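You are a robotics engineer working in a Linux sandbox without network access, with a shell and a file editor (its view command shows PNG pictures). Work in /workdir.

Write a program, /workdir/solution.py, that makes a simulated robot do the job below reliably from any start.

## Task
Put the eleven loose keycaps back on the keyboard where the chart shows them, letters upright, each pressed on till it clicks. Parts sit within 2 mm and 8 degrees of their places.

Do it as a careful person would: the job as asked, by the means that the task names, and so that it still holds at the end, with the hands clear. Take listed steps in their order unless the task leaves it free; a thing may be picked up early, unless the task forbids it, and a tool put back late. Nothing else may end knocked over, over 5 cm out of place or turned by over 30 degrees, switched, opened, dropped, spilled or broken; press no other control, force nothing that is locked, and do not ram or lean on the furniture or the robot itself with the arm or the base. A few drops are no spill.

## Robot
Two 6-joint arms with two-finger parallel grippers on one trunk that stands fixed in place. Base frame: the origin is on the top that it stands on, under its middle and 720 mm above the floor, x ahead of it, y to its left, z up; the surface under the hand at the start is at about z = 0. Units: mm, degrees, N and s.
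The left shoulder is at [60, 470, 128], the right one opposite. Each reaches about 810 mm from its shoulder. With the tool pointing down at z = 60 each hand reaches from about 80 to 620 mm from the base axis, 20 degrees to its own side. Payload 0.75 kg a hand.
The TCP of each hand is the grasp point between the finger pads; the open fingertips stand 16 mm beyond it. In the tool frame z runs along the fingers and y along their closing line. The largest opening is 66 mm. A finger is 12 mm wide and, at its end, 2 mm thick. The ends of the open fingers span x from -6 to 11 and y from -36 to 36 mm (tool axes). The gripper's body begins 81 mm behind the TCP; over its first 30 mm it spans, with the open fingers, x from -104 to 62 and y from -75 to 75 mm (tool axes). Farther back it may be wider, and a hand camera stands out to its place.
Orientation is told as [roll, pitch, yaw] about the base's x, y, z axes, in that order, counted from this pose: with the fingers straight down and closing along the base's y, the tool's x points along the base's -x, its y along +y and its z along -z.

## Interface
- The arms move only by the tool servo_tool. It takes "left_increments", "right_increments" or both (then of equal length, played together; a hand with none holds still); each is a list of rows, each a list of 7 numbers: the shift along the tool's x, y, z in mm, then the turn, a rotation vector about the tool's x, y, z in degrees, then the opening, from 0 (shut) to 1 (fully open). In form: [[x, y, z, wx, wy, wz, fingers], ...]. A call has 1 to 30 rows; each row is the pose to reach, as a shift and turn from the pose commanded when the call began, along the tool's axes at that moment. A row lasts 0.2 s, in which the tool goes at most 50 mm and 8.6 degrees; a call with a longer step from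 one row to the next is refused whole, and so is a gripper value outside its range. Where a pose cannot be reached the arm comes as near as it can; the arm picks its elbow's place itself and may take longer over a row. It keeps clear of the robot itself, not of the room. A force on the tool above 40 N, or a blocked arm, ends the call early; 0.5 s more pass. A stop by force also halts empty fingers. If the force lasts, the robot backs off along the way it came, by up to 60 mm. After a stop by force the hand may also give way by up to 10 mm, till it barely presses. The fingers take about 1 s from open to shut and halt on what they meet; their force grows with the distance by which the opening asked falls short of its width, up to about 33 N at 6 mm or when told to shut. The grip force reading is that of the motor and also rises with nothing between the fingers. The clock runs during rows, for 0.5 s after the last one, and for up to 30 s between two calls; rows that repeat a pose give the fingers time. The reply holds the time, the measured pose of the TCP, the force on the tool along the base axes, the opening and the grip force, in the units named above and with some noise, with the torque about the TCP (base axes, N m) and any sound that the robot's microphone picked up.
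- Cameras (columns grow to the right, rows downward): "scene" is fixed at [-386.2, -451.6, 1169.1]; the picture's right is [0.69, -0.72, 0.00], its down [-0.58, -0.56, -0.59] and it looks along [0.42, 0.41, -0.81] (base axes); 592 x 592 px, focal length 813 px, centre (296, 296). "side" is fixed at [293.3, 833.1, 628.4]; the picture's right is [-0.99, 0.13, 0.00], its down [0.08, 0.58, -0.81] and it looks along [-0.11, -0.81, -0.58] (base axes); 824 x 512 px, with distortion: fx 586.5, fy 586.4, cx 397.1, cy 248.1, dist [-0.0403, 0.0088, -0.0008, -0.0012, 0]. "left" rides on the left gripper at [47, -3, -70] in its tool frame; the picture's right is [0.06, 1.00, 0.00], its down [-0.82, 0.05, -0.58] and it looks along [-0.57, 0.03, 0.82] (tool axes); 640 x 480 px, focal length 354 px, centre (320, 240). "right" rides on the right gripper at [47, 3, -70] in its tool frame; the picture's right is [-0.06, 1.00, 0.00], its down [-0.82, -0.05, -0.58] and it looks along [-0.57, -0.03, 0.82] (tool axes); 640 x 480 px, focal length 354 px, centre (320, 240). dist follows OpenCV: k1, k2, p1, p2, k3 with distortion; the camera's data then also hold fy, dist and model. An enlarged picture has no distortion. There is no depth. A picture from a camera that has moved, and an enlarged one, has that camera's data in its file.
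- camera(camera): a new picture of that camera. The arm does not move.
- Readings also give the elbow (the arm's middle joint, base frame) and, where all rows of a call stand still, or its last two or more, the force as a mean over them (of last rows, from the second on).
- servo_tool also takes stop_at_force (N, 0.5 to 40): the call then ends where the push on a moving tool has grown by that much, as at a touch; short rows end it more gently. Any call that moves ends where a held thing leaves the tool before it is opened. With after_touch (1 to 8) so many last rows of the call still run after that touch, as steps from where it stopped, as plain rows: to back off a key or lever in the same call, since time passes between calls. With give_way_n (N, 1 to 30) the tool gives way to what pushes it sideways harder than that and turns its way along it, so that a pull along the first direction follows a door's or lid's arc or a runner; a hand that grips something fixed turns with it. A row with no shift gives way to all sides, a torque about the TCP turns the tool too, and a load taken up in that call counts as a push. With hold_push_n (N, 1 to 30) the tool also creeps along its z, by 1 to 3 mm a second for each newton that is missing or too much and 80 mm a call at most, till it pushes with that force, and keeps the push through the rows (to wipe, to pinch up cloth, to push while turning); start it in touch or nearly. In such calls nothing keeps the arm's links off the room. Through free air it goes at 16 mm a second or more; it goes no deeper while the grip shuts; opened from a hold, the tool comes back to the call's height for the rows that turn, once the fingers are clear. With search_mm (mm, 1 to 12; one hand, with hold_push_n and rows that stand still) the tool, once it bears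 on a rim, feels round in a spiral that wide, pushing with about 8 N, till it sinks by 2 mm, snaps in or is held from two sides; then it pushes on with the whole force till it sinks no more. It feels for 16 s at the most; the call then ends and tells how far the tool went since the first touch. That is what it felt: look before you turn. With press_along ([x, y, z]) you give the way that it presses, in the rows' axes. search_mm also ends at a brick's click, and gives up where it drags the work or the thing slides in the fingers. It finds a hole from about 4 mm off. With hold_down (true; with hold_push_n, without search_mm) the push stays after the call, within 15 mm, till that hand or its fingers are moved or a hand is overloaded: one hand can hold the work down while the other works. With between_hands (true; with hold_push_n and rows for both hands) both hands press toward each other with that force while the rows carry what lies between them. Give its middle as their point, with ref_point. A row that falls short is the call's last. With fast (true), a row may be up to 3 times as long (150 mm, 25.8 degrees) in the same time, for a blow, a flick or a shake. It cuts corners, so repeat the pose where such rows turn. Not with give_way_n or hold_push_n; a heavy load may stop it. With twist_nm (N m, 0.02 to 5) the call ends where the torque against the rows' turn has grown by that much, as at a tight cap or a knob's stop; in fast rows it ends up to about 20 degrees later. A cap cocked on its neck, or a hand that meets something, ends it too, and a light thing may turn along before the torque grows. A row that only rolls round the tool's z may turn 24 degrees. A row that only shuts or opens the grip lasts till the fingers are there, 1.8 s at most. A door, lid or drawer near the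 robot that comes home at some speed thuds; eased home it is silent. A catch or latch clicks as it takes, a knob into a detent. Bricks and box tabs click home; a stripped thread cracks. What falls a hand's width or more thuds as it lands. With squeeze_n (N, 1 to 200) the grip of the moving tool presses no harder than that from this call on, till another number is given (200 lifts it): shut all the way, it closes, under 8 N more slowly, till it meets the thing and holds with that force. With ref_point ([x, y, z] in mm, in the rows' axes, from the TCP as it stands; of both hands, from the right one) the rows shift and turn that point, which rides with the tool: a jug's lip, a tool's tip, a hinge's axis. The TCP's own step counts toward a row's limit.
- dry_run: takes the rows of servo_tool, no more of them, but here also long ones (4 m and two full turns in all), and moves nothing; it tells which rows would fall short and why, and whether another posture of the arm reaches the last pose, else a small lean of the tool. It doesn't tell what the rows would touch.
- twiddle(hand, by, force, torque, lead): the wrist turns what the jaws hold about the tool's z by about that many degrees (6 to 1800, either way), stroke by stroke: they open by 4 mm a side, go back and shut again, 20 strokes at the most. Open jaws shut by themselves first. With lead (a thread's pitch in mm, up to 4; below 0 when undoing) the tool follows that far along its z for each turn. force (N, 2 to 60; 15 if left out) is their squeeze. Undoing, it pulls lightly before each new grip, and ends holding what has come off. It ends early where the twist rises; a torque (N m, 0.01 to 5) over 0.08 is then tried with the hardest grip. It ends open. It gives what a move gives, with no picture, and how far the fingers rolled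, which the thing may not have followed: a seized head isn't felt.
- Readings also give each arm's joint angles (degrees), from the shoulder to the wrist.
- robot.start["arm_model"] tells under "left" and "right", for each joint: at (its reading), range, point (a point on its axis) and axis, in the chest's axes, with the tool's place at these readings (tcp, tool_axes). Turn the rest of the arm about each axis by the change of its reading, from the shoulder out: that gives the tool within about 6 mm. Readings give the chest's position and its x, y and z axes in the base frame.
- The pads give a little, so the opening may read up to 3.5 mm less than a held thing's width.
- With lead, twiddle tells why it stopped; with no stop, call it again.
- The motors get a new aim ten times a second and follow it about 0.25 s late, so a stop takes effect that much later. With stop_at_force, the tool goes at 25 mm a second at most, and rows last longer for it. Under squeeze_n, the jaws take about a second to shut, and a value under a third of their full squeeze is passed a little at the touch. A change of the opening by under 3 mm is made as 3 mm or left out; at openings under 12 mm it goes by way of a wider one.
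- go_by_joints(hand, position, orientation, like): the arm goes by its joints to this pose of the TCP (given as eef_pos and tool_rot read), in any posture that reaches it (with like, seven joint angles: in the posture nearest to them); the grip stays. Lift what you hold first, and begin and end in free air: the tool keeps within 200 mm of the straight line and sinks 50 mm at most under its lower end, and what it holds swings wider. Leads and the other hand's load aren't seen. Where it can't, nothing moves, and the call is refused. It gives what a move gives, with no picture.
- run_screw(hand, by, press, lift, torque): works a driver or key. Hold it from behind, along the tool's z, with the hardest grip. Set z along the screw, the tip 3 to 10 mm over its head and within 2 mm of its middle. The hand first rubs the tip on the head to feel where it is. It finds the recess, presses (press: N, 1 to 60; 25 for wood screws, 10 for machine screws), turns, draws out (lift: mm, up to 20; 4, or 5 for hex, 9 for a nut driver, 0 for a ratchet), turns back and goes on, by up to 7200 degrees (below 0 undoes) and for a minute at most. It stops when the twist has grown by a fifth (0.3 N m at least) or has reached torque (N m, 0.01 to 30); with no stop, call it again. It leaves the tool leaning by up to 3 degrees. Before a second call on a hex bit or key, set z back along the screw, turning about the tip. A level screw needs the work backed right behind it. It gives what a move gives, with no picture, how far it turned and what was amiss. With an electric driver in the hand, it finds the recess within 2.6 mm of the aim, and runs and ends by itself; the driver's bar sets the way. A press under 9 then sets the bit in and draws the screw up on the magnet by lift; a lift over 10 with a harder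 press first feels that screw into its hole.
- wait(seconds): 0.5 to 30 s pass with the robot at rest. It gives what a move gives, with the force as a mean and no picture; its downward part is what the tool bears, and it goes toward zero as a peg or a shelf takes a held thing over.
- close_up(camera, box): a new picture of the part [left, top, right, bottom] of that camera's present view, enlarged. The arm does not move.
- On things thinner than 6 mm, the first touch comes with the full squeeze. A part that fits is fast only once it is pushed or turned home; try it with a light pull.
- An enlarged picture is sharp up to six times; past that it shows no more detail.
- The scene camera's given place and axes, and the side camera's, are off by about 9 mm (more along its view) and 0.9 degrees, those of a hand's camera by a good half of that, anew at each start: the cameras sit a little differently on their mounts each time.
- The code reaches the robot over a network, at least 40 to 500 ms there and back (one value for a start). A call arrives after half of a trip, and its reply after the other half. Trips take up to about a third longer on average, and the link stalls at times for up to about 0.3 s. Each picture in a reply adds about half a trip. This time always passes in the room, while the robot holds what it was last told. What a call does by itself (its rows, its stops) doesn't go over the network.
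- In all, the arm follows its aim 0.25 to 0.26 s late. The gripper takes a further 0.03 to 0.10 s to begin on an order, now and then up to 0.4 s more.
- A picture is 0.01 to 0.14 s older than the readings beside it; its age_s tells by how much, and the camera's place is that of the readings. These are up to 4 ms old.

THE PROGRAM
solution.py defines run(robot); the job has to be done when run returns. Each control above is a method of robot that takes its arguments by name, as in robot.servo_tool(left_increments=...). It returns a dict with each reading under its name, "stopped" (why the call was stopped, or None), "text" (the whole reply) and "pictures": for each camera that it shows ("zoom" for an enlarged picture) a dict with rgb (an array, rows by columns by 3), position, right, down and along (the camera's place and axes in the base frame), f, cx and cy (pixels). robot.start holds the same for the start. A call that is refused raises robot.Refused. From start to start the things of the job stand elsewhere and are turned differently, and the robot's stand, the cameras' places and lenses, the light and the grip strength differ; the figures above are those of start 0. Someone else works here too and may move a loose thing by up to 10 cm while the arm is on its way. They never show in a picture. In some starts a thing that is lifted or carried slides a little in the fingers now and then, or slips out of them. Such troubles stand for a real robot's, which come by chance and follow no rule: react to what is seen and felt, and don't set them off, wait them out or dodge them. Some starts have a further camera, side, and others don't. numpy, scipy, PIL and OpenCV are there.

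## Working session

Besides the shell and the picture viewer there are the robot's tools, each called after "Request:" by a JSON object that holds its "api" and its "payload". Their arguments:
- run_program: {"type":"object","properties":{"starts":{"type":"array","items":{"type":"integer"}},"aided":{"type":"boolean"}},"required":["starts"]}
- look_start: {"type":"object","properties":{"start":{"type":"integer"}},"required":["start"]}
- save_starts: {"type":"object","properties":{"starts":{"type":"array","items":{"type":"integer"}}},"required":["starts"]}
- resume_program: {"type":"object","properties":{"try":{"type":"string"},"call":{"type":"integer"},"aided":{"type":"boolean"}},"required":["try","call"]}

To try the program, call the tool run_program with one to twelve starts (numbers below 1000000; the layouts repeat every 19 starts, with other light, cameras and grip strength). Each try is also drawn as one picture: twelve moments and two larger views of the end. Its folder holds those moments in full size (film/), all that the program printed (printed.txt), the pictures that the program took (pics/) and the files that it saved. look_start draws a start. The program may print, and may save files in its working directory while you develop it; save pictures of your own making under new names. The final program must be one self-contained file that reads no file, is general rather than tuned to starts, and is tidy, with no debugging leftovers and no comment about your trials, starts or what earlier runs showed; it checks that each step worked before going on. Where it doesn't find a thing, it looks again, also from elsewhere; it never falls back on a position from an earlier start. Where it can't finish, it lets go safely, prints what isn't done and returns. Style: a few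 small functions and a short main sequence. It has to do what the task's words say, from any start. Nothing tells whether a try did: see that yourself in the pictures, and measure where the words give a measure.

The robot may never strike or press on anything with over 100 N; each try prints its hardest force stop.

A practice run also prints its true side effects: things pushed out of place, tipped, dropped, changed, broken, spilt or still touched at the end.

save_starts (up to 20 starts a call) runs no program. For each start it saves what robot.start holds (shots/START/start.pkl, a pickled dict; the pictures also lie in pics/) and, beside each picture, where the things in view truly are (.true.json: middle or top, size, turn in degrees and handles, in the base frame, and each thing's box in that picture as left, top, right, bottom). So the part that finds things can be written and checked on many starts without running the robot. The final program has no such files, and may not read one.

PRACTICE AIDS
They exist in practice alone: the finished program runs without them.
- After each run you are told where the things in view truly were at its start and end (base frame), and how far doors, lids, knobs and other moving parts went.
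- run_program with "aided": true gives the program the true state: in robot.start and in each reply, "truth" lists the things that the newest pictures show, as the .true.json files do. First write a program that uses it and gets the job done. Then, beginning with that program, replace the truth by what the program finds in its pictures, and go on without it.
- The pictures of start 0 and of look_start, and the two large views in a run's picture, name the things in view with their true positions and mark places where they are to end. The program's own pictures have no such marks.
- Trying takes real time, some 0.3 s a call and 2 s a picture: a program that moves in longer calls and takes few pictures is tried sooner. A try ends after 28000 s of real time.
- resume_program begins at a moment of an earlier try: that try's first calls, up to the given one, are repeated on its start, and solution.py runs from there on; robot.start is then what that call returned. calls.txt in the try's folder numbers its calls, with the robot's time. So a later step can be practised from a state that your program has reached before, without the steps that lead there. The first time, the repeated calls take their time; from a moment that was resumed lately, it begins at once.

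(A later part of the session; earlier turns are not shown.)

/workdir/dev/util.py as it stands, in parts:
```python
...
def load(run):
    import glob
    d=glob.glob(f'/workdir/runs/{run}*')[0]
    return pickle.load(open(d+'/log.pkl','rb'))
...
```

```bash
cd /workdir/dev; cat c_find.py d_arm.py
```

```text
# ---------------------------------------------------------------- fingers

def fingers(gap):
    return [(FINGER + [0, gap / 2, 0]) * [1, side, 1] for side in (1, -1)]


def finger_mask(view, tool, gap, margin):
    """The part of a picture that the fingers cover, widened by some mm."""
    mask = np.zeros(view.grey.shape, np.uint8)
    for finger in fingers(gap):
        corners = view.project(tool, finger)
        corners[[0, -1]] += 3 * (corners[[0, -1]] - corners[[1, -2]])
        cv2.fillPoly(mask, [np.int32(corners)], 1)
    size = 2 * int(margin * view.scale(tool)) + 1
    return cv2.dilate(mask, np.ones((size, size)))


def find_fingers(view, tool, gap):
    """The true pose of the tool in a picture of its own camera, and how well its fingers fit."""
    one, other = fingers(gap)
    points, ways = map(np.concatenate, zip(strew(one, 0.7), strew(other[::-1], 0.7)))
    points, ways = points[points[:, 2] > -12], ways[points[:, 2] > -12]
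    tries = [view.slide(tool, [0, 0, TIP], (0, 0), nearer) for nearer in range(-30, 31, 2)]
    shifts, scores = zip(*[best_shift(view, t, (points[::4], ways[::4]), 70, -1) for t in tries])
    best = np.argmax(scores)
    guess = view.slide(tries[best], [0, 0, TIP], shifts[best])
    return fit_outline(view, guess, lambda _: (points, ways), [9, 9, 9, 0.4, 0.1, 0.4], [7, 4, 2, 2])


# ---------------------------------------------------------------- keyboard and chart

# A grid of keys in a picture: its pose, the keys with a letter and their glyphs, those with a bare slider,
# and whether no other way of laying the grid fits nearly as well.
Sight = namedtuple("Sight", "pose lettered bare sure")


def nearest(places, model, within):
    """Pairs of a place and a point of the model that lie within some distance of each other."""
    if len(places) == 0:
        return np.zeros((2, 0), int)
    gaps = norm(places[:, None] - model, axis=2)
    best = gaps.argmin(0)
    paired = np.flatnonzero(gaps[best, range(len(model))] < within)
    return best[paired], paired


def key_places(view, thing, marks):
    """Where the keys lie that these marks are on; a mark is its pixel and its offset from the key."""
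    return view.onto(thing, marks[:, :2], marks[:, 4]) - marks[:, 2:]


def vote(view, guesses, marks_on, model, reach):
    """The guesses, each shifted so that many marks fall on keys, the best first."""
    found, bins = [], np.arange(-reach - 1, reach + 2, 2)
    for guess in guesses:
        shifts = (key_places(view, guess, marks_on(guess)) - model[:, None]).reshape(-1, 3)
        votes = cv2.GaussianBlur(np.histogram2d(shifts[:, 0], shifts[:, 1], bins=(bins, bins))[0], (0, 0), 1.2,
                                 borderType=cv2.BORDER_CONSTANT)
        found.append((votes.max(), guess @ flat(bins[list(np.unravel_index(votes.argmax(), votes.shape))] + 1)))
    return [thing for _, thing in sorted(found, key=lambda f: -f[0])]


def fit_grid(view, guess, marks_on, model):
    """Refines the pose of a grid of keys by the marks on them."""
    thing, change = guess, np.zeros(6)
    for within in (5, 4, 2.5, 1.2, 1.0):
        marks = marks_on(thing)
        seen, keys = nearest(key_places(view, thing, marks), model, within)
        if len(keys) < 6:
            return None
        marks = marks[seen]
        weight = np.where(marks[:, 4:] < 0, 0.4, 1)

        def miss(v):
            return (view.project(nudged(guess, v), model[keys] + marks[:, 2:]) - marks[:, :2]) * weight

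        change = least_squares(lambda v: np.r_[miss(v).ravel(), v / [200, 200, 30, 3, 3, 30]], change,
                               loss="soft_l1", f_scale=0.5).x
        thing = nudged(guess, change)
    return Sight(thing, dict.fromkeys(keys[marks[:, 4] >= 0]), set(keys[marks[:, 4] < 0].tolist()), False)


def search_grid(view, guesses, marks_on, model):
    """As fit_grid, from guesses that may be far off."""
    fits = [fit_grid(view, guess, marks_on, model) for guess in vote(view, guesses, marks_on, model, 200)[:4]]
    if not any(fits):
        return None
    thing = max(filter(None, fits), key=lambda fit: len(fit.lettered) + len(fit.bare)).pose
    places = key_places(view, thing, marks_on(thing))
    steps = np.unique(np.round(model[:, None] - model, 3).reshape(-1, 3), axis=0)
    counts = np.array([len(nearest(places - step, model, 1.5)[1]) for step in steps])
    first, second = np.argsort(-counts)[:2]
    fit = fit_grid(view, thing @ pose(steps[first]), marks_on, model)
    return fit and fit._replace(sure=counts[first] >= max(counts[second] + 2, 24))


def marks_at(view, thing, points, offset):
    return np.c_[view.project(thing, points), np.tile(offset, (len(points), 1))]


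def read_keys(view, hulls, thing, places, least, most):
    """The glyphs of the letters that stand at some places of a thing, by the number of the place."""
    middles, sizes = mark_boxes(view, hulls, thing, places[0, 2], least, most)
    return {int(key): glyph(view, thing, middles[i], sizes[i]) for i, key in zip(*nearest(middles, places, least / 3))}


def red_spots(view):
    """The hulls, in pixels, of the bright red patches."""
    red = view.smooth[..., 0] - view.smooth[..., 1:].mean(2)
    mask = np.uint8((red > 25) & (red > 0.48 * view.smooth[..., 0]))
    outlines = cv2.findContours(mask, cv2.RETR_LIST, cv2.CHAIN_APPROX_SIMPLE)[0]
    return [cv2.convexHull(o)[:, 0] for o in outlines if 6 < cv2.contourArea(o) < 5000]


def find_keyboard(view, board, wide=False):
    """Finds the keyboard within half a key of a guess, or anywhere if the search is wide."""
    hulls, spots = legends(view, max(7, 2.6 * view.f / (view.camera[2, 3] - SEAT_HEIGHT))), red_spots(view)

    def marks_on(thing):
        letters, heights = mark_boxes(view, hulls, thing, CAP_HEIGHT, 4.2, 8.3)
        sliders, sizes = mark_boxes(view, spots, thing, SLIDER[2], 4.5, 9.2)
        return np.r_[marks_at(view, thing, letters[heights[:, 1] > 4.2], LEGEND),
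                     marks_at(view, thing, sliders[sizes[:, :2].min(1) > 4.2], SLIDER)]

    if wide:
        guesses = [lifted(board @ flat((0, 0), turn), z) for turn in range(-36, 37, 3) for z in range(-30, 31, 15)]
        sight = search_grid(view, guesses, marks_on, SEATS)
    else:
        sight = fit_grid(view, vote(view, [board], marks_on, SEATS, 9)[0], marks_on, SEATS)
    return sight and sight._replace(lettered=read_keys(view, hulls, sight.pose, SEATS + LEGEND, 4.2, 8.3))


def find_chart(view, board):
    """Finds the chart that stands behind the keyboard."""
    behind = [flat(carry(board, [0, back, 0]), heading(board) + turn) @ CHART_FACE
              for back in range(90, 400, 15) for turn in range(-28, 29, 4)]
    hulls = legends(view, max(7, 5 * view.scale(behind[0])), 0.35)

    def marks_on(thing):
        letters, sizes = mark_boxes(view, hulls, thing, 0, 9, 20)
        return marks_at(view, thing, letters[(sizes[:, 0] > 7) & (sizes[:, 1] > 9)], np.zeros(3))

    sight = search_grid(view, behind, marks_on, CELLS)
    return sight and sight._replace(lettered=read_keys(view, hulls, sight.pose, CELLS, 9, 20))


# ---------------------------------------------------------------- caps

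def cap_outline(view, cap, step=0.5):
    hull = cv2.convexHull(np.float32(view.project(cap, CAP)), returnPoints=False)[:, 0]
    return strew(CAP[np.r_[hull, hull[0]]], step)


def find_legend(view, hulls, cap, within):
    """The middle and the size, in a cap's frame, of the letter that is nearest to the cap; or None."""
    middles, sizes = mark_boxes(view, hulls, cap, CAP_HEIGHT, 4.0, 9.5)
    gaps = norm(middles[:, :2], axis=1)
    return (middles[gaps.argmin()], sizes[gaps.argmin()]) if (gaps < within).any() else None


# A cap in a picture: its pose, the middle and the size of its letter in its own frame, and that letter's glyph.
Cap = namedtuple("Cap", "pose legend size glyph")


def find_cap(view, guess, within, legend=None, hidden=None):
    """Finds a cap, letter up, within some mm of a guess; its turn is known if its legend is given."""
    hulls, scale = legends(view, 2.6 * view.scale(guess)), view.scale(guess)
    letter = find_legend(view, hulls, guess, within + 2)
    if letter is None:
        return None
    cap = guess @ pose(letter[0] - ([0, 0, CAP_HEIGHT] if legend is None else legend))
    if legend is None:
        tries = [cap @ flat((0, 0), turn) for turn in range(0, 90, 6)]
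        shifts, scores = zip(*[best_shift(view, t, cap_outline(view, t, 2), 3 * scale, -1) for t in tries])
        cap = view.slide(tries[np.argmax(scores)], [0, 0, 0], shifts[np.argmax(scores)])
    reaches = np.maximum(np.array([0.9, 0.6, 0.35, 0.25]) * scale, 2)
    cap, quality = fit_outline(view, cap, lambda c: cap_outline(view, c), [9, 9, 9, 0.1, 0.1, 9], reaches, hidden)
    letter = find_legend(view, hulls, cap, 3)
    if quality < 0.6 or letter is None:
        return None
    cap = max((cap @ flat((0, 0), turn) for turn in (0, 90, 180, 270)),
              key=lambda c: carry(inv(cap) @ c, LEGEND) @ letter[0])
    letter = find_legend(view, hulls, cap, 3)
    return letter and Cap(cap, *letter, glyph(view, cap, *letter))


def light_spots(view, hidden):
    """The places on the table of light patches as large as a cap."""
    steps = np.arange(-320, 321, 2)
    places = np.stack([*np.meshgrid(steps + view.camera[0, 3], steps + view.camera[1, 3]), np.full((321, 321), 5)], -1)
    pixels = view.project(WORLD, places).astype(np.float32)
    green = cv2.remap(view.smooth[..., 1], pixels, None, cv2.INTER_LINEAR, borderMode=cv2.BORDER_REPLICATE)
    green, middle = cv2.GaussianBlur(green, (0, 0), 1), cv2.GaussianBlur(green, (0, 0), 2.5)
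    around = [np.roll(green, (round(10 * np.sin(a)), round(10 * np.cos(a))), (0, 1)) for a in np.arange(16) * np.pi / 8]
    score = (middle + 10) / (np.sort(around, axis=0)[-3] + 10)
    free = cv2.remap(1 - hidden, pixels, None, cv2.INTER_NEAREST) > 0
    peak = (middle == cv2.dilate(middle, np.ones((11, 11)))) & free & view.shows(pixels, 6) & (score > 1.4)
    peak &= norm(places - view.camera[:3, 3], axis=2) < 1.5 * view.camera[2, 3]
    return places[peak]


def table_depth(view):
    """How far ahead the red top of the table is seen to reach."""
    rows, columns = np.nonzero(cv2.erode(np.uint8(view.smooth[..., 0] > 1.3 * view.smooth[..., 1] + 3), np.ones((7, 7))))
    return np.percentile(view.onto(WORLD, np.c_[columns, rows], 0)[:, 0], 99.8) if len(rows) > 5000 else 0.0


# ---------------------------------------------------------------- arms

JOINTS = [0, 1, 3, 4, 5, 6]
PLAY = np.array([0, 1.2, 0.2, 0, 0.15, 0])
OPEN = 66.0
# How far off may be: each joint's zero, the arm's foot, and the middle of the fingertips from the TCP.
DOUBT = np.r_[2, 1, 1, 4, 3, 2, 12, 12, 8, 0.6, 0.6, 0.1, 2, 1.5, 1.5, 0.6, 0.6, 0.1]
USUAL = np.r_[np.zeros(12), 3, np.zeros(5)]


class Arm:
    """An arm with its hand and camera; it learns how far its readings are off."""

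    def __init__(self, robot, side):
        self.robot, self.side, self.sign = robot, side, 1 if side == "left" else -1
        start, model = robot.start, robot.start["arm_model"][side]
        self.zero, self.points, self.axes, self.range = (
            np.array(model[k], float)[JOINTS] for k in ("at", "point", "axis", "range"))
        self.axes /= norm(self.axes, axis=1)[:, None]
        self.chest = frame(start["chest axes"], start["chest position"])
        self.end = frame(model["tool_axes"], model["tcp"])
        self.errors, self.sightings, self.heard = USUAL, [], ""
        self.take(start)
        self.aim, self.way, self.opening = self.q.copy(), np.zeros(6), OPEN
        self.lens = View(start["pictures"][side])
        self.told_mount = inv(self.chain(self.q)[0]) @ self.lens.camera
        self.mount = inv(self.tool) @ self.lens.camera

    def chain(self, q):
        """The tool's pose as it is read at these joint angles, and its Jacobian."""
        m, axes, points = self.chest, [], []
        for axis, point, angle in zip(self.axes, self.points, q - self.zero):
            axes.append(m[:3, :3] @ axis)
            points.append(carry(m, point))
            joint = pose(turn=axis * angle)
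            joint[:3, 3] = point - joint[:3, :3] @ point
            m = m @ joint
        m = m @ self.end
        return m, np.vstack([np.radians(np.cross(axes, m[:3, 3] - np.array(points))).T, np.transpose(axes)])

    def unchain(self, read, q):
        for _ in range(30):
            m, jacobian = self.chain(q)
            miss = np.r_[read[:3, 3] - m[:3, 3], parts(read @ inv(m))[3:]]
            if norm(miss) < 1e-2:
                return q
            step = np.linalg.solve(jacobian.T @ jacobian + 1e-5 * np.eye(6), jacobian.T @ miss)
            q = q + step * min(1, 25 / abs(step).max())
        return None

    def true(self, q, errors=None):
        e = self.errors if errors is None else errors
        return nudged(nudged(WORLD, e[6:12]) @ self.chain(q + e[:6])[0], e[12:])

    @property
    def tool(self):
        return self.true(self.q)

    def elbow(self, q):
        """The pose of the upper arm."""
        waist, shoulder = (q + self.errors[:6])[:2]
        return self.chest @ pose(self.points[1], (0, 0, -self.sign * waist)) @ pose(turn=(0, shoulder, 0))

    def solve(self, goal):
        """The joint angles for a true pose of the tool, or None if it is out of reach."""
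        e = self.errors
        read = inv(nudged(WORLD, e[6:12])) @ goal @ inv(nudged(WORLD, e[12:]))
        x, y, _ = read[:3, 3] - 200 * read[:3, 2] - self.points[0]
        waist = -np.degrees(np.arctan2(y, x)) * self.sign
        q = self.unchain(read, np.array([waist, 10, 80, 0, 90, waist + self.sign * heading(read)]))
        if q is None:
            return None
        q = (q - e[:6] + 180) % 360 - 180
        return q if (q > self.range[:, 0] + 4).all() and (q < self.range[:, 1] - 4).all() else None

    def take(self, reply):
        self.reply, side = reply, self.side
        turn = Rotation.from_euler("xyz", reply[side + "_tool_rot"], degrees=True).as_rotvec(degrees=True)
        q = np.array(reply[side + "_joint angles"])[JOINTS]
        self.q = self.unchain(pose(reply[side + "_eef_pos"], turn) @ DOWN, q)
        self.gap, self.force = reply[side + "_finger_gap"], np.array(reply[side + "_ft_force"])
        self.heard += str(reply.get("heard", ""))

    def play(self, path, **options):
        """Leads the motors' aim through a list of joint angles."""
        for first in range(0, len(path), 30):
            piece, back = path[first:first + 30], inv(self.chain(self.aim)[0])
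            rows = [parts(back @ self.chain(q)[0]).tolist() + [self.opening / OPEN] for q in piece]
            self.take(self.robot.servo_tool(**{self.side + "_increments": rows}, **options))
            moved = piece[-1] - (piece[-2] if len(piece) > 1 and (piece[-2] != piece[-1]).any() else self.aim)
            self.way = np.where(abs(moved) > 1e-6, np.sign(moved), self.way)
            self.aim = piece[-1]
            if self.reply["stopped"]:
                self.aim, self.way = self.q.copy(), np.zeros(6)
                raise Trouble(self.reply["stopped"])

    def glide(self, *stops):
        path = [self.aim]
        for q in stops:
            paces = np.array([self.chain(at)[1] @ (q - path[-1]) for at in np.linspace(path[-1], q, 6)])
            count = max(norm(paces[:, :3], axis=1).max() / 38, norm(paces[:, 3:], axis=1).max() / 8,
                        abs(q - path[-1]).max() / 8)
            path += list(np.linspace(path[-1], q, int(count) + 2)[1:])
        self.play(path[1:])

    def step(self, goal, **options):
        """One short move toward a pose, which makes up for the joints' friction."""
        q = self.solve(goal)
        if q is None:
            raise Trouble(f"the {self.side} hand cannot reach {goal[:3, 3].round()}")
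        change = q - self.q
        way = np.where(abs(change) > 0.15 * PLAY, np.sign(change), self.way)
        aim = self.aim + change + (way - self.way) * PLAY / 2
        count = int(abs(aim - self.aim).max() / 1.5) + 1
        self.play(list(np.linspace(self.aim, aim, count + 1)[1:]), **options)
        self.way = way

    def settle(self, goal, within=0.5, tries=10):
        for _ in range(tries):
            if (abs(parts(inv(goal) @ self.tool)) < np.r_[within * np.array([1, 1, 1.5]), 1, 1, 1.5]).all():
                return True
            self.step(goal)
        return False

    def grip(self, opening, **options):
        self.opening = opening
        self.play([self.aim], **options)

    def look(self, thing=None, span=40):
        """A picture of the hand's camera, enlarged to some mm round a thing if one is given."""
        if thing is None:
            picture = self.robot.camera(camera=self.side)["pictures"][self.side]
        else:
            self.lens.camera = self.tool @ self.mount
            half = np.clip(span / 2 * self.lens.scale(thing), 40, 238) * np.array([4 / 3, 1])
            middle = np.clip(self.lens.project(thing, [0, 0, 5]), half, self.lens.size - half)
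            box = np.round(np.r_[middle - half, middle + half]).astype(int).tolist()
            picture = self.robot.close_up(camera=self.side, box=box)["pictures"]["zoom"]
        view = View(picture)
        self.q = self.unchain(view.camera @ inv(self.told_mount), self.q)
        view.camera = self.tool @ self.mount
        return view


def calibrate(arms, board):
    """Fits the arms' errors and the keyboard's pose to all the sightings of the keyboard."""
    def miss(v):
        keyboard, terms = board @ flat(v[:2], v[2]), []
        for arm, errors in zip(arms, v[3:].reshape(len(arms), -1)):
            terms += [parts(inv(arm.true(q, errors) @ arm.mount @ seen) @ keyboard) / [0.7, 0.7, 0.7, 0.3, 0.3, 0.3]
                      for q, seen in arm.sightings] + [(errors - USUAL) / DOUBT]
        return np.concatenate(terms)

    v = least_squares(miss, np.concatenate([np.zeros(3)] + [arm.errors for arm in arms])).x
    for arm, errors in zip(arms, v[3:].reshape(len(arms), -1)):
        arm.errors = errors
    return board @ flat(v[:2], v[2])
```

```bash
cd /workdir/dev; cat e_room.py f_look.py
```

```text
# ---------------------------------------------------------------- clearance

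def block(low, high):
    """Points that fill a box."""
    steps = [np.linspace(a, b, int((b - a) / 16) + 2) for a, b in zip(low, high)]
    return np.stack(np.meshgrid(*steps), -1).reshape(-1, 3)


# The hand behind its fingers, in the tool frame: rail, bracket, camera and wrist.
HAND = np.concatenate([block((-28, -76, -105), (28, 76, -60)), block((-106, -26, -138), (0, 26, -85)),
                       block((0, -14, -105), (64, 14, -68)), block((-32, -32, -230), (32, 32, -105))])
# The corners of the elbow, in the upper arm's frame.
ELBOW = np.array([[x, y * side, z] for x, y, z in ((-20, 25, 315), (15, 47, 315), (60, 57, 300)) for side in (1, -1)])
# A wall may stand right beside the right arm's foot.
FOOT_RADIUS = 102


class Room:
    """The arms, and what is known of the things round them."""

    def __init__(self, robot):
        self.arms = [Arm(robot, side) for side in ("left", "right")]
        self.working = list(self.arms)
        self.board = self.chart = None
        self.depth, self.wall = 520.0, self.arms[1].points[0, 1] - FOOT_RADIUS
        self.bare, self.glyphs, self.spots = set(), {}, []

    def distances(self, points):
        """How far each point is from the walls, the trunk, the arms' feet, the keyboard and the chart."""
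        gaps = [self.depth - points[:, 0], points[:, 1] - self.wall, norm(points[:, :2], axis=1) - 45]
        gaps += [norm((points - arm.points[0])[:, :2], axis=1) - 75 for arm in self.arms]
        if self.board is not None:
            gaps.append((abs(carry(inv(self.board), points)) - [149, 54, CAP_HEIGHT]).max(1))
        if self.chart is not None:
            x, y, z = carry(inv(self.chart), points).T
            gaps.append(np.max([abs(x) - 211, z, 0.68 * y - 0.73 * z - 80, points[:, 2] - 180], axis=0))
        return np.array(gaps)

    def clearances(self, arm, q, opening):
        """How far an arm is from each thing, the last of them the loose caps on the table."""
        back = np.linspace(0, 76, 7)
        finger = np.c_[np.minimum(6 + 0.36 * back, 27), opening / 2 + np.minimum(2 + 0.47 * back, 30), TIP - back]
        points = carry(arm.true(q), np.concatenate([HAND] + [finger * [x, y, 1] for x in (-1, 0, 1) for y in (-1, 1)]))
        return np.r_[self.distances(points).min(1), carry(arm.elbow(q), ELBOW)[:, 1].min() - self.wall,
                     points[:len(HAND), 2].min(), points[:, 2].min() - CAP_HEIGHT]

    def allows(self, arm, tool, opening, margin):
        q = arm.solve(tool)
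        return q is not None and self.clearances(arm, q, opening)[:-1].min() > margin

    def reaches(self, arm, tool, opening):
        """Whether a hand can come down to a pose, with its fingertips clear of the other caps."""
        tips = carry(tool, [[0, opening / 2 + 2, TIP], [0, -opening / 2 - 2, TIP]])
        return (all(norm(tips - spot, axis=1).min() > 18 for spot in self.spots)
                and all(self.allows(arm, backed(tool, back), opening, 6) for back in (0, 40)))

    def in_sight(self, view, place):
        return self.distances(np.linspace(place, view.camera[:3, 3], 80)).min() > 3

    def viewpoint(self, arm, place, yaw, back):
        """A pose that shows a place beside the fingers, leaning as far as the arm's reach asks; or None."""
        outward = np.subtract(place, arm.points[0])[:2]
        axis = np.array([outward[1], -outward[0], 0]) / norm(outward)
        for lean in (0, 10, -10, 20, -20, 30, -30, 40):
            tool = pose(place, axis * lean) @ hand_at([0, 0, 0], yaw, 0, back) @ pose([0.21 * back - 32, 0, 0])
            if self.allows(arm, tool, arm.opening, 18) and arm.solve(lifted(tool, 30)) is not None:
                return tool

    def passable(self, arm, stops, margin):
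        """Whether a way keeps a margin from everything, but for its two ends, which may lie closer."""
        path = np.concatenate([np.linspace(a, b, int(abs(b - a).max() / 4) + 2) for a, b in zip(stops, stops[1:])])
        gone = np.r_[0, np.cumsum(abs(np.diff(path, axis=0))[:, :3].max(1))][:, None] * margin / 16
        gaps = np.array([self.clearances(arm, q, arm.opening) for q in path])
        return (gaps > np.minimum(np.minimum(gaps[0] + gone, gaps[-1] + gone[-1] - gone) - 3, margin)).all()

    def routes(self, arm, here, goal):
        """Ways between two poses, the low and short ones first."""
        def raised(tool, height):
            return backed(tool, max(height - tool[2, 3], 0) / -tool[2, 2])

        def outward(tool):
            away = (tool[:3, 3] - arm.points[0]) * [1, 1, 0]
            return pose(away * max(300 / norm(away) - 1, 0)) @ tool

        for z in (48, 80, 130, 190, 240):
            first, last = raised(here, z), raised(goal, z)
            yield [first, last, goal]
            yield [first, outward(first), outward(last), last, goal]
        for (z, top), (x, y), like in product(((48, 60), (80, 90), (48, 150), (80, 230), (130, 230), (240, 240)),
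                                              ((290, 260), (380, 380), (170, 150)), (here, goal)):
            yield [raised(here, z), hand_at([x, y * arm.sign, top], heading(like)), raised(goal, z), goal]

    def travel(self, arm, goal):
        """Takes a hand to a pose by a way that is clear, once the other hand is out of the way."""
        for other in [a for a in self.working if a is not arm]:
            self.park(other)
        self.working = [arm]
        for margin in (14, 5):
            for route in self.routes(arm, arm.tool, goal):
                stops = [arm.solve(tool) for tool in route]
                if all(q is not None for q in stops) and self.passable(arm, [arm.q] + stops, margin):
                    return arm.glide(*stops)
        raise Trouble(f"the {arm.side} hand has no clear way to {goal[:3, 3].round()}")

    def park(self, arm):
        others, self.working = [a for a in self.working if a is not arm], []
        self.travel(arm, hand_at([310, 400 * arm.sign, 235]))
        self.working = others


# ---------------------------------------------------------------- looking round

LETTER_BLOCK = np.array([-25, 10, 0])
# Places to look at, lane by lane, that cover the table.
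LANES = [np.array([x, y, 0]) for y, first in ((-230, 40), (230, 40), (400, 200), (-400, 200), (-70, 110), (70, 110))
         for x in range(first, 640, 130)]


def arm_for(room, place):
    return min(room.arms, key=lambda arm: norm((place - arm.points[0])[:2]))


def learn_mount(room, arm):
    """Finds where the hand's camera truly sits, from the fingers in its picture."""
    fits = []
    for x, y, yaw in ((310, 400, 0), (290, 260, -60), (170, 180, 0), (310, 330, 90)):
        room.travel(arm, hand_at([x, y * arm.sign, 235], yaw * arm.sign))
        view = arm.look()
        tool, quality = find_fingers(view, arm.tool, arm.gap)
        fits.append((quality, inv(tool) @ view.camera))
        if quality > 0.9:
            break
    quality, arm.mount = max(fits, key=lambda fit: fit[0])
    say('mount', len(fits), round(quality, 2))
    if quality < 0.6:
        raise Trouble(f"the {arm.side} camera does not show its fingers")


def level(board):
    return lifted(flat(board[:2, 3], heading(board)), SEAT_HEIGHT)


def locate_keyboard(room, arm):
    """Looks from place to place till the keyboard is seen for certain."""
    known = [] if room.board is None else [carry(room.board, LETTER_BLOCK)]
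    for place in known + [[x, y, SEAT_HEIGHT] for y in (20, -90, 130) for x in (270, 350, 190)]:
        for back in (210, 160, 135):
            tool = room.viewpoint(arm, place, 0, back)
            if tool is None:
                break
            room.travel(arm, tool)
            view = arm.look()
            sight = find_keyboard(view, level(flat(place, -90)), wide=True)
            if sight is None:
                break
            if sight.sure:
                room.board = level(sight.pose)
                return view, sight
            place = carry(sight.pose, LETTER_BLOCK)
    raise Trouble("the keyboard was not found")


def learn_arm(room, arm):
    """Calibrates an arm by views of the keyboard from all sides, and notes the bare switches."""
    def note(view, sight):
        arm.sightings.append((arm.q, inv(view.camera) @ sight.pose))
        room.board = calibrate(room.arms, room.board)
        room.bare = (room.bare | sight.bare) - set(sight.lettered)

    note(*locate_keyboard(room, arm))
    for aside, yaw, back in ((0, 0, 150), (25, 45, 130), (-20, -90, 130), (-40, 90, 130), (-25, -170, 130)):
        tool = room.viewpoint(arm, carry(room.board, LETTER_BLOCK + [aside * arm.sign, 0, 0]), yaw * arm.sign, back)
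        if tool is not None:
            room.travel(arm, tool)
            view = arm.look()
            sight = find_keyboard(view, room.board)
            if sight and len(sight.lettered) > 7 and room.bare.isdisjoint(sight.lettered):
                note(view, sight)
    say('arm', len(arm.sightings), parts(room.board)[[0, 1, 5]], arm.errors[:6], len(room.bare))
    if len(arm.sightings) < 3:
        raise Trouble(f"the {arm.side} hand does not see the keyboard well enough")


def read_chart(room):
    """Finds the chart, and the letter that it shows for each bare switch."""
    for aside, back, lean, arm in product((0, 70, -70), (190, 130, 260), (38, 50), room.arms[::-1]):
        tool = hand_at(carry(room.board, [aside - 25, back, 63]), heading(room.board) + 90, lean, 215) @ pose([20, 0, 0])
        if tool[2, 3] < 215 or not room.allows(arm, tool, OPEN, 18):
            continue
        room.travel(arm, tool)
        sight = find_chart(arm.look(), room.board)
        if sight and len(sight.lettered) > 20:
            sight = find_chart(arm.look(sight.pose @ pose([-35, 15, 0]), 230), room.board)
            if sight and sight.sure:
                room.chart, room.glyphs = sight.pose, sight.lettered | room.glyphs
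                if room.bare <= set(room.glyphs):
                    return
    raise Trouble("the chart could not be read")


def look_for_caps(room, arm, place, yaw):
    """Notes the spots round a place where a loose cap seems to lie."""
    arm.opening = OPEN
    tool = room.viewpoint(arm, place, yaw, 260)
    if tool is not None:
        room.travel(arm, tool)
        view = arm.look()
        room.depth = max(room.depth, table_depth(view))
        for spot in light_spots(view, finger_mask(view, arm.tool, arm.gap, 2)):
            if room.in_sight(view, spot) and all(norm(spot - known) > 22 for known in room.spots):
                room.spots.append(spot)


def survey(room, near=None, yaw=0):
    """Looks over the table, from near a place outward, till there is a spot for each bare switch."""
    places = [p for p in LANES if near is None or norm(p - near) < 260]
    if near is not None:
        places.sort(key=lambda p: norm(p - near) + 150 * (arm_for(room, p) not in room.working))
    for place in places:
        if len(room.spots) < len(room.bare) and room.distances(place[None]).min() > -30:
            look_for_caps(room, arm_for(room, place), place, yaw * np.sign(place[1]))
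    say('spots', len(room.spots), len(room.bare), round(room.depth))
```

```bash
cd /workdir/dev; cat g_job.py dbg.py rec.py
```

```text
# ---------------------------------------------------------------- fitting caps

GRIP_DEPTH, AJAR, SQUEEZE = 4.8, 28.0, 16


def see_cap(arm, guess, within, legend=None):
    view = arm.look(guess, 30 + 2 * within)
    return find_cap(view, guess, within, legend, finger_mask(view, arm.tool, arm.gap, 1))


def identify(room, spot):
    """Looks closely at a spot; gives the cap that lies there and the key that it belongs on."""
    arm = arm_for(room, spot)
    arm.opening = OPEN
    for yaw in (0, 90, -90, 160):
        tool = room.viewpoint(arm, spot, yaw * arm.sign, 110)
        if tool is None:
            continue
        room.travel(arm, tool)
        cap = see_cap(arm, flat(spot), 22)
        if cap:
            scores = sorted([(0, None)] + [(cap.glyph @ room.glyphs[key], key) for key in room.bare], reverse=True)
            say('cap', NAMES[scores[0][1]], parts(cap.pose)[[0, 1, 2, 5]], np.round([scores[0][0], scores[1][0]], 2))
            if scores[0][0] > max(0.9, scores[1][0] + 0.04):
                return cap, scores[0][1]
    raise Trouble(f"no cap could be read at {spot[:2].round()}")


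def grasps(leans=(0,)):
    """Poses of the tool in a cap's frame, with the fingertips on the upper part of its walls."""
    return [hand_at([0, 0, CAP_HEIGHT - GRIP_DEPTH], yaw, lean, TIP) for lean in leans for yaw in (90, 0, 180, -90)]


def seat_of(room, key):
    return room.board @ pose(SEATS[key])


def direct_ways(room, cap, key):
    """The arms and grasps that can take a cap straight to its seat."""
    for arm in sorted(room.arms, key=lambda a: norm((cap[:3, 3] + seat_of(room, key)[:3, 3] - 2 * a.points[0])[:2])):
        for grasp in grasps():
            if room.reaches(arm, cap @ grasp, AJAR) and room.reaches(arm, lifted(seat_of(room, key), 12) @ grasp, AJAR):
                yield arm, grasp


def free_places(room, near):
    """Places on the table with room round them, the nearest first."""
    places = np.array(list(product(range(70, 460, 25), range(-325, 326, 25), [5])))
    places = [p for p in places[room.distances(places).min(0) > 40] if all(norm(p - spot) > 50 for spot in room.spots)]
    return sorted(places, key=lambda p: norm(p - near))


def relay(room, cap, key):
    """An arm, a grasp and a free place on the table from where the cap can go on to its seat."""
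    ways = [(arm, grasp) for grasp in grasps((0, 15, -15, 25, -25)) for arm in room.arms
            if room.reaches(arm, cap @ grasp, AJAR)][:4]
    for place, yaw in product(free_places(room, carry(room.board, [0, -120, 0])) if ways else [], (-90, 0, 180, 90)):
        rest = flat(place, yaw)
        for arm, grasp in ways if any(direct_ways(room, rest, key)) else []:
            if room.reaches(arm, rest @ grasp, AJAR):
                return arm, grasp, rest
    raise Trouble(f"no hand can take the cap at {cap[:2, 3].round()}")


def pick(room, arm, cap, grasp):
    """Takes a cap up; gives it with its pose in the tool frame."""
    arm.opening = AJAR
    room.travel(arm, backed(cap.pose @ grasp, 35))
    for back, within in ((30, 14), (9, 3)):
        arm.settle(backed(cap.pose @ grasp, back), 1.5)
        cap = see_cap(arm, cap.pose, within, cap.legend)
        if cap is None:
            raise Trouble("the cap is not where it was")
    n = arm.settle(cap.pose @ grasp, 0.9)
    say(' down', n, parts(inv(cap.pose @ grasp) @ arm.tool)[:3], cap.pose[2, 3].round(2), cap.legend[:2])
    arm.grip(0, squeeze_n=SQUEEZE)
    if not 12 < arm.gap < 17.5:
        raise Trouble("the fingers missed the cap")
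    arm.step(backed(arm.tool, 12))
    held = see_cap(arm, arm.tool @ inv(grasp), 5, cap.legend)
    if held is None:
        raise Trouble("the cap is not in the fingers")
    held = held._replace(pose=inv(arm.tool) @ held.pose)
    say(' held', parts(grasp @ held.pose)[[0, 1, 2, 5]], held.legend[:2] - cap.legend[:2], arm.gap)
    return held


def check_hold(arm, held):
    """Makes sure that the held cap has not moved in the fingers."""
    view = arm.look(arm.tool @ held.pose)
    match = glyph(view, arm.tool @ held.pose, held.legend, held.size) @ held.glyph
    say(' hold', round(match, 2), arm.gap)
    if match < 0.6:
        raise Trouble("the cap has moved in the fingers")


def set_down(room, arm, in_hand, rest):
    """Lays what the hand holds on the table."""
    tool = rest @ inv(in_hand)
    room.travel(arm, backed(tool, 25))
    for back in (6, -1):
        arm.settle(backed(tool, back), 1.5, 3)
    arm.grip(AJAR)
    arm.step(backed(arm.tool, 25))


def track_keyboard(room, arm):
    """Takes the keyboard's pose from a new picture, whose letters must agree with the chart."""
    sight = find_keyboard(arm.look(), room.board)
    matches = [ink @ room.glyphs.get(key, 0 * ink) for key, ink in sight.lettered.items()] if sight else []
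    say(' kb', sight and (len(sight.bare), parts(inv(room.board) @ sight.pose)), len(matches), np.sort(matches)[:3])
    if len(matches) < 4 or np.median(matches) < 0.8:
        raise Trouble("the keyboard is not where it was")
    room.board = sight.pose


def press(arm, height):
    """Pushes down by steps till a click is heard, or till the push is firm; height tells how far it has to go."""
    eased = arm.aim
    try:
        for push in range(8):
            say('   ', height().round(2), arm.force, arm.heard)
            if arm.heard or arm.force[2] > 30 or (push > 1 and height() > 3.5):
                break
            arm.glide(arm.aim + arm.solve(lifted(arm.tool, -3)) - arm.q)
    except Trouble:
        return
    arm.glide(eased)


def seat(room, arm, held, key):
    """Sets the held cap on its stem and presses it on till it clicks."""
    def over(height):
        return lifted(seat_of(room, key), height) @ inv(held.pose)

    def height():
        return (inv(seat_of(room, key)) @ arm.tool @ held.pose)[2, 3]

    room.travel(arm, over(35))
    for _ in range(4):
        arm.settle(over(14), 1.5)
        track_keyboard(room, arm)
        check_hold(arm, held)
        n = arm.settle(over(7), 0.6)
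        say(' try', n, parts(inv(seat_of(room, key)) @ arm.tool @ held.pose))
        arm.heard, above = "", arm.aim
        arm.step(over(0))
        press(arm, height)
        if arm.heard:
            arm.grip(arm.gap + 3.5)
            room.bare.remove(key)
            arm.step(backed(arm.tool, 30))
            room.board = level(room.board)
            return
        arm.glide(above)
    raise Trouble("the cap did not click")


def fit_cap(room, spot):
    cap, key = identify(room, spot)
    if not any(direct_ways(room, cap.pose, key)):
        arm, grasp, rest = relay(room, cap.pose, key)
        say('relay', arm.side, parts(rest)[[0, 1, 5]])
        set_down(room, arm, pick(room, arm, cap, grasp).pose, rest)
        cap = cap._replace(pose=rest)
    arm, grasp = next(direct_ways(room, cap.pose, key))
    say('direct', arm.side, round(heading(grasp)))
    seat(room, arm, pick(room, arm, cap, grasp), key)


def let_go(room, arm):
    """Frees a hand after a step has failed; a cap that it still holds is laid on the table."""
    holding = arm.opening == 0 and arm.gap > 8
    if not holding:
        arm.grip(max(arm.gap, 18))
    if arm.tool[2, 3] < 80:
        arm.step(backed(arm.tool, 25))
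    if holding:
        for place, yaw in product(free_places(room, arm.tool[:3, 3]), (heading(arm.tool), 0)):
            if room.reaches(arm, flat(place, yaw - 90) @ grasps()[0], AJAR):
                set_down(room, arm, inv(grasps()[0]), flat(place, yaw - 90))
                return room.spots.append(place)


def fit_caps(room):
    near = None
    for attempt in range(len(room.bare) + 12):
        if near is not None:
            survey(room, near)
        for yaw in (0, 90):
            if not room.spots:
                survey(room, yaw=yaw)
        if not room.spots or not room.bare:
            return
        spot = min(room.spots, key=lambda s: arm_for(room, s) not in room.working)
        room.spots, near = [s for s in room.spots if s is not spot], None
        try:
            fit_cap(room, spot)
        except Trouble as trouble:
            arm = room.working[0]
            say('TROUBLE', trouble, len(arm.robot.log), arm.tool[:3, 3].round(), arm.gap)
            near = arm.tool[:3, 3] * [1, 1, 0]
            let_go(room, arm)


def body(robot):
    room = Room(robot)
    for arm in room.arms:
        learn_mount(room, arm)
        learn_arm(room, arm)
    read_chart(room)
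    fit_caps(room)
    say('LEFT', [NAMES[k] for k in room.bare])
    for arm in room.arms:
        room.park(arm)
LOG=open('out.txt','w')
def say(*a): print(' '.join(' '.join(str(x).split()) for x in a).replace('[ ','['),file=LOG,flush=True)
NAMES='1234567890QWERTYUIOPASDFGHJKLZXCVBNM'
import pickle
class Rec:
    def __init__(s,robot):
        s._r=robot; s.start=robot.start; s.Refused=robot.Refused; s.log=[('start',{},s._strip(robot.start))]; s.tag=''; s.notes=[]
    def _strip(s,r):
        d={k:v for k,v in r.items() if k!='pictures'}
        d['pictures']={c:{k:(cv2.imencode('.png',v)[1] if k=='rgb' else v) for k,v in p.items()} for c,p in r.get('pictures',{}).items()}
        return d
    def __getattr__(s,name):
        f=getattr(s._r,name)
        def g(**kw):
            r=f(**kw); d=s._strip(r); d['tag']=s.tag; s.log.append((name,kw,d)); return r
        return g
    def note(s,**kw): s.log[-1][2].update(kw)
    def save(s): pickle.dump(s.log,open('log.pkl','wb'))
def run(robot):
    np.set_printoptions(precision=2,suppress=True,linewidth=200)
    robot=Rec(robot)
    try: body(robot)
    except Exception:
        import traceback; say(traceback.format_exc()[-900:]); print('FAILED')
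    finally: robot.save()
```

```bash
cd /workdir/dev; cat p1.py tr.sh lg.py hist.py gr.py show.py; ls /workdir /workdir/runs 2>/dev/null | head -80; cat util.py
```

```text
"""Offline test of the planner on all layouts, with an arm that goes exactly where it is told."""
import util,pickle,sys,time,lay
for f in ('a_geom','b_view','c_find','d_arm','e_room','f_look','g_job'): exec(open(f+'.py').read())
def say(*a): pass
NAMES='1234567890QWERTYUIOPASDFGHJKLZXCVBNM'; ORDER='QERYPAFGKCB'
class R: pass
rng=np.random.default_rng(int(sys.argv[1]))
def play(self,path,**o):
    self.q=self.aim=path[-1]; rows[0]+=len(path)
Arm.play=play
for n in map(int,sys.argv[2:]) if sys.argv[2:] else range(19):
    t0=time.time(); r=R(); r.start=pickle.load(open(f'/workdir/shots/{n}/start.pkl','rb')); rows=[0]
    room=Room(r); caps,kb,ch=lay.layout(n); out=[]
    for a in room.arms: a.errors=USUAL+rng.normal(size=18)*DOUBT*np.r_[np.full(6,.8),np.full(12,.3)]
    def attempt(what,f):
        try: return f()
        except Trouble as t: out.append(f'[{what}: {t}]')
    board=level(flat(kb['centre'],-90))
    for a in room.arms:
        for x, y, yaw in ((310, 400, 0), (290, 260, -60), (170, 180, 0), (310, 330, 90)):
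            attempt('mount',lambda:room.travel(a,hand_at([x,y*a.sign,235],yaw*a.sign)))
        for place,back in (([270,20,22],210),(carry(board,LETTER_BLOCK),160)):
            tool=room.viewpoint(a,place,0,back)
            attempt('locate',lambda:room.travel(a,tool)) if tool is not None else out.append('nolocate')
        room.board=board; k=0
        for aside, yaw, back in ((0, 0, 150), (25, 45, 130), (-20, -90, 130), (-40, 90, 130), (-25, -170, 130)):
            tool = room.viewpoint(a, carry(room.board, LETTER_BLOCK + [aside * a.sign, 0, 0]), yaw * a.sign, back)
            if tool is not None: attempt('learn',lambda:room.travel(a,tool)); k+=1
        if k<5: out.append(f'views {k}')
    k=0
    for aside, back, lean, a in product((0,), (190, 130), (38, 50), room.arms[::-1]):
        tool = hand_at(carry(room.board, [aside - 25, back, 63]), heading(room.board) + 90, lean, 215) @ pose([20, 0, 0])
        if tool[2, 3] >= 215 and room.allows(a, tool, OPEN, 18) and k<2: attempt('chart',lambda:room.travel(a,tool)); k+=1
    if k<2: out.append(f'chartviews {k}')
    room.chart=flat(carry(flat(ch['centre'],ch['yaw']),[0,-22,0]),ch['yaw'])@CHART_FACE; room.depth=kb['centre'][0]+375
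    miss=[]
    for yaw in (0,90):
      for p in LANES:
        if room.distances(p[None]).min()>-30:
            a=arm_for(room,p); tool=room.viewpoint(a,p,yaw*a.sign,260)
            if tool is None: miss.append((int(p[0]),int(p[1]),yaw))
            else: attempt(f'lane{p}',lambda:room.travel(a,tool))
    C=[flat(c['centre'],c['yaw']) for c in caps]; relays=''; r0=rows[0]
    for i,c in enumerate(C):
        room.spots=[d[:3,3]+[0,0,5] for d in C[i+1:]]; key=NAMES.index(ORDER[i if len(C)==11 else rng.integers(11)])
        def job():
            global relays
            a=arm_for(room,c[:3,3]); a.opening=OPEN; tools=[t for t in (room.viewpoint(a,c[:3,3],yaw*a.sign,110) for yaw in (0,90,-90,160)) if t is not None]
            if len(tools)<2: out.append(f'idviews {len(tools)} {c[:2,3]}')
            for t in tools[:2][::-1]: room.travel(a,t)
            def take(a,cap,g):
                a.opening=AJAR; room.travel(a,backed(cap@g,35)); a.opening=0; a.glide(a.solve(backed(cap@g,9)))
            cap=c
            if not any(direct_ways(room,cap,key)):
                a,g,rest=relay(room,cap,key); take(a,cap,g); room.travel(a,backed(rest@g,25)); cap=rest
                relays+=f" {ORDER[i]}{round(np.degrees(np.arccos(-g[2,2])))}{a.side[0]}({rest[0,3]:.0f},{rest[1,3]:.0f})"
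            a,g=next(direct_ways(room,cap,key)); take(a,cap,g); room.travel(a,lifted(seat_of(room,key),35)@g); a.opening=18; a.glide(a.solve(lifted(seat_of(room,key),25)@g))
        attempt(f'{ORDER[i]} {c[:2,3]}',job)
    for a in room.arms: attempt('park',lambda:room.park(a))
    print(n,f'{time.time()-t0:.0f}s rows',rows[0]-r0,'relays',relays,*out[:3],flush=True)
# tr.sh RUN : troubles of a batch
for d in /workdir/runs/$1_*; do echo "== $(basename $d) $(grep -c '^try' $d/out.txt) tries $(grep -c '^held' $d/out.txt) held $(grep '^spots' $d/out.txt | head -1) $(grep '^LEFT' $d/out.txt)"; grep -A0 'TROUBLE\|Error\|Trouble:\|Refused' $d/out.txt | sed 's/TROUBLE //; s/ (the readings.*one//; s/; the commanded pose is now the measured one//; s/stopped in row//; s/the force on the tool passed its limit/force/' | cut -c1-${2:-110} | uniq -w 30 | head -${3:-14}; done
import util,sys,numpy as np
L=util.load(sys.argv[1])
for r in sys.argv[2:]:
    a,b=map(int,r.split('-'))
    for i in range(a,min(b+1,len(L))):
        n,kw,d=L[i]
        if n=='servo_tool':
            s='left' if 'left_increments' in kw else 'right'
            rows=kw[s+'_increments']
            print(i,s[0],len(rows),'op%.0f'%(rows[-1][6]*66),'t%.1f'%d['clock'],np.array(d[s+'_eef_pos']),np.round(d[s+'_tool_rot']),'gap',d[s+'_finger_gap'],'gf',d[s+'_grip_force'],'F',np.round(d[s+'_ft_force']),d['stopped'] or '',d.get('heard',''),{k:v for k,v in kw.items() if 'incr' not in k} or '')
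        else: print(i,n,kw)
    print()
# hist.py RUN : when each cap truly changed place (by the truth in pictures), and the sounds
import util,sys,numpy as np
L=util.load(sys.argv[1]); a,b=(int(x) for x in sys.argv[2:4]) if len(sys.argv)>2 else (0,9999)
known=[]
for i,(n,kw,d) in enumerate(L):
    if d.get('heard') and a<=i<=b: print(i,'heard',d['heard'],end='; ')
    if d['pictures'] and a<=i<=b:
        odd=[(t['centre'],t['yaw'],t['tilt']) for t in d.get('truth',[]) if t['name']=='keycap' and (t['centre'][2] not in (5,27) or t['tilt']>3) and t['centre'][2]<36.5 and t['centre'][2] not in range(9,22)]
        if odd!=known: print(i,odd,end='; '); known=odd
print()
import util,numpy as np,glob,pickle,sys
for f in sorted(glob.glob(f'/workdir/runs/{sys.argv[1]}_*/log.pkl')):
    L=pickle.load(open(f,'rb')); out=[]
    for i,(n,kw,d) in enumerate(L):
        if 'squeeze_n' in kw:
            s='left' if 'left_increments' in kw else 'right'; p0=np.array(d[s+'_eef_pos'])
            if d[s+'_finger_gap']<5: continue
            res='ok'; gaps=[];gfs=[]
            for j in range(i,len(L)):
                m,k,e=L[j]
                if m!='servo_tool': continue
                if k.get(s+'_increments',[[0]*6+[1]])[-1][6]>0: break
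                if e['stopped'] and ('left the' in e['stopped'] or j==i+1):
                    res='%s t%.0f d%.0f h%.0f'%('SLIP' if 'left the' in e['stopped'] else 'FORCE',e['clock']-d['clock'],np.linalg.norm(e[s+'_eef_pos']-p0),e[s+'_eef_pos'][2]-p0[2]); break
                gaps.append(e[s+'_finger_gap']); gfs.append(e[s+'_grip_force'])
            out.append('%s%.1f/%.0f%s %s'%(s[0],d[s+'_finger_gap'],d[s+'_grip_force'],'' if min(gfs)>10 else '!%.0f'%min(gfs),res if res!='ok' else ''))
    print(f.split('/')[3][4:],'|'.join(o.strip() for o in out))
import util,sys,cv2,numpy as np
# show.py run cols width idx...  (the last picture at or before each log index)
L=util.load(sys.argv[1]); cols,w=int(sys.argv[2]),int(sys.argv[3]); ims=[]
for i in map(int,sys.argv[4:]):
    i=min(i,len(L)-1)
    while not L[i][2]['pictures']: i-=1
    im=cv2.resize(util.pic(L[i][2])['rgb'][...,::-1],(w,w*3//4),interpolation=cv2.INTER_AREA); cv2.putText(im,str(i),(4,16),0,.6,(0,255,0),2); ims.append(im)
while len(ims)%cols: ims.append(ims[0]*0)
cv2.imwrite('/tmp/a.png',np.vstack([np.hstack(ims[i:i+cols]) for i in range(0,len(ims),cols)]))
/workdir:
dev
pics
runs
shots
solution.py
start0

/workdir/runs:
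002_start0
003_start0
004_start17
004_start5
004_start6
005_start1
006_start0
007_start0
008_start0
009_start12
009_start16
009_start4
009_start8
010_start12
010_start16
010_start4
011_start0
012_start20
012_start21
012_start22
012_start23
012_start26
012_start27
012_start30
012_start31
012_start32
012_start35
012_start36
012_start37
013_start0
import pickle,numpy as np,cv2,sys
from scipy.spatial.transform import Rotation as Rot
from scipy.optimize import least_squares
np.set_printoptions(precision=2,suppress=True,linewidth=180)
R0=np.diag([-1.,1,-1])
def rpy(r): return Rot.from_euler('xyz',r,degrees=True).as_matrix()@R0
def load(run):
    import glob
    d=glob.glob(f'/workdir/runs/{run}*')[0]
    return pickle.load(open(d+'/log.pkl','rb'))
def pic(d):
    p=dict(next(iter(d['pictures'].values()))); p['rgb']=cv2.imdecode(p['rgb'],1); return p
def T(R,p):
    M=np.eye(4); M[:3,:3]=R; M[:3,3]=p; return M
def campose(p): 
    R=np.array([p['right'],p['down'],p['along']]).T
    return T(Rot.from_matrix(R).as_matrix(),p['position'])
def Kof(p): return np.array([[p['f'],0,p['cx']],[0,p['f'],p['cy']],[0,0,1]])
def app(M,X): return np.asarray(X)@M[:3,:3].T+M[:3,3]
def proj(p,M,X):
    Y=app(M,X); return Y[...,:2]/Y[...,2:]*p['f']+[p['cx'],p['cy']]
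def back(p,Mwc,uv,z):
    uv=np.atleast_2d(uv); d=np.c_[(uv-[p['cx'],p['cy']])/p['f'],np.ones(len(uv))]@Mwc[:3,:3].T
    return Mwc[:3,3]+d*((z-Mwc[2,3])/d[:,2])[:,None]
def ex(v): return T(Rot.from_rotvec(v[3:6]).as_matrix(),v[:3])
inv=np.linalg.inv
J6=[0,1,3,4,5,6]
class Kin:
    def __init__(s,start,side):
        m=start['arm_model'][side]; s.at=np.array(m['at'])[J6]; s.pt=np.array(m['point'])[J6]; a=np.array(m['axis'])[J6]; s.ax=a/np.linalg.norm(a,axis=1)[:,None]
        s.M0=T(Rot.from_matrix(np.array(m['tool_axes']).T).as_matrix(),m['tcp']); s.C=T(np.array(start['chest axes']).T,start['chest position'])
    def fk(s,q,jac=False):
        M=s.C.copy(); A=[];P=[]
        for a,p,d in zip(s.ax,s.pt,np.radians(q-s.at)):
            A.append(M[:3,:3]@a);P.append(app(M,p))
            R=cv2.Rodrigues(a*d)[0]; M=M@T(R,p-R@p)
        M=M@s.M0
        if jac:
            A=np.array(A);P=np.array(P); return M,np.r_[np.cross(A,M[:3,3]-P).T*np.pi/180,A.T]
        return M
    def ik(s,M,q):
        q=np.array(q,float)
        for i in range(20):
            N,J=s.fk(q,True); e=np.r_[M[:3,3]-N[:3,3],Rot.from_matrix(M[:3,:3]@N[:3,:3].T).as_rotvec(degrees=True)]
            q+=np.clip(np.linalg.solve(J,e),-20,20)
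            if np.abs(e).max()<1e-4: break
        return q
def read(d,side): return T(rpy(d[side+'_tool_rot']),d[side+'_eef_pos'])
def step(M,row): return M@T(Rot.from_rotvec(row[3:6],degrees=True).as_matrix(),row[:3])
```

```bash
cd /workdir/dev; grep -A7 '^try' /workdir/runs/012_start36/out.txt | head -70; python3 - <<'E'
import util
L=util.load('012_start36')
for n,kw,d in L:
    if d.get('heard'): print(d['heard'], '|', d['text'][:700]); break
print([k for k in L[5][2]])
E
```

```text
try True [0.24 0.62 7.24 0.16 -0.36 0.15]
 4.31 [-0.9 2.2 0.5] 
 1.62 [1. -2.1 2.6] 
 0.82 [-2.2 4.3 3.1] 
 0.53 [0.6 0.2 10.5] 
 -0.59 [-1. 3.1 14.2] snap
cap R [159.79 319.49 1.47 44.62] [0.99 0.83]
direct left 0
--
try False [0.34 0.23 6.28 0.16 0.01 -0.04]
 3.57 [1.2 -1.4 1.3] 
 0.85 [1. -0.8 4.7] 
 0.74 [0.1 0.5 7.3] 
 -0.26 [-0.4 0.6 11.8] snap
cap G [428.68 263.85 0.8 102.29] [0.99 0.87]
direct left 90
down True [0.46 -0.21 0.12] 0.34 [-1.37 1.35]
--
try True [0.48 0.06 6.21 -0.07 0.1 -0.12]
 1.41 [-0.6 0.8 2.3] 
 0.3 [-0.2 1.5 7.5] 
 0.1 [-3. 2.9 14.8] 
 0.04 [-4.9 5.6 18.6] 
 -0.35 [-6.7 8.8 22.9] snap
cap E [450.88 360.28 0.87 111.7 ] [0.99 0.82]
direct left 90
--
try True [-0.48 -0.4 7.03 -0.21 -0.05 -0.23]
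 3.35 [0.6 -0.9 1.7] 
 2.03 [0.1 1.3 7. ] 
 0.13 [-2.3 3.1 9. ] snap
cap G [428.8 263.93 0.66 102.65] [0.99 0.88]
direct left 90
down True [0.74 -0.18 0.16] 0.38 [-1.38 1.35]
held [-0.05 -0.81 1.32 -0.25] [0.06 0.05] 15.4
--
try True [-0.55 -0.37 7.36 -0.08 0.06 0.03]
 2.97 [0. -0.6 2.7] 
 0.48 [-0.5 1.5 7.6] 
 0.38 [-1.3 3.4 13.2] 
 0.26 [-3.8 5.4 17.4] 
 0.24 [-4.4 7.3 20.3] 
 0.26 [-6.1 10. 24.4] 
 0.24 [-7.7 12.4 28.7] 
--
try False [0.21 0.92 5.84 0.16 0.03 0.04]
 4.72 [0.7 -0.9 1.8] 
 1.02 [-0.5 0.6 2.6] 
 0.72 [-3.1 3.5 8.6] 
 0.61 [-2.8 3.5 15.8] 
 0.62 [-5.9 5.6 19.9] 
 0.51 [-7.7 8.1 25. ] 
 0.5 [-9.5 9.8 30.7] 
--
try True [-0.1 -0.05 6.65 -0.02 -0.08 0.21]
 0.62 [0.3 0.1 5.5] 
 0.39 [-0.5 -0.6 11.4] 
 0.71 [-3.4 4. 17.4] 
 0.29 [-4.2 3.7 21.1] snap
cap F [441.01 -182.75 1.45 34.79] [0.99 0.85]
relay right [220. 50. -90.]
down True [-0.25 -0.37 -0.54] 0.83 [-1.07 1.28]
--
try False [0.04 -1.04 7.42 0.06 -0.06 -0.12]
 1.03 [-2.1 4. 3.9] 
 0.91 [-3. 2.9 5.8] 
 0.83 [-2.4 3.8 10.7] 
 0.11 [-3.9 5.8 15.4] snap
cap Y [345.54 -159.09 1.41 -69.93] [1. 0.35]
relay right [220. 50. -90.]
snap | clock: 171.0
left_eef_pos: [348.8, 5.3, 38.1]
left_tool_rot: [2.4, -3.5, -0.9]
left_ft_force: [-1.0, 3.1, 14.2]
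left_wrist_torque: [0.2, 0.25, -0.02]
left_finger_gap: 14.6
left_grip_force: 16.2
left_joint angles: [59.7, 44.9, 0.0, 56.8, -4.3, 78.6, 59.7]
left_elbow: [187.9, 250.9, 298.0]
right_eef_pos: [305.2, -400.0, 233.1]
right_tool_rot: [-0.2, 2.5, -0.5]
right_ft_force: [1.4, 0.4, 0.8]
right_wrist_torque: [-0.02, 0.02, -0.02]
right_finger_gap: 66.1
right_grip_force: 0.0
right_joint angles: [15.6, -18.0, 0.0, 107.9, 0.5, 92.7, 16.0]
right_elbow: [25.1, -480.1, 432.2]
left joints allow a turn about the tool's z of: [230.0, -110.0]
chest position: [-0.0, -0.1, 127.9]
chest axes: [[1.0, 0.0,
['stopped', 'text', 'taken', 'truth', 'pictures', 'tag']
```

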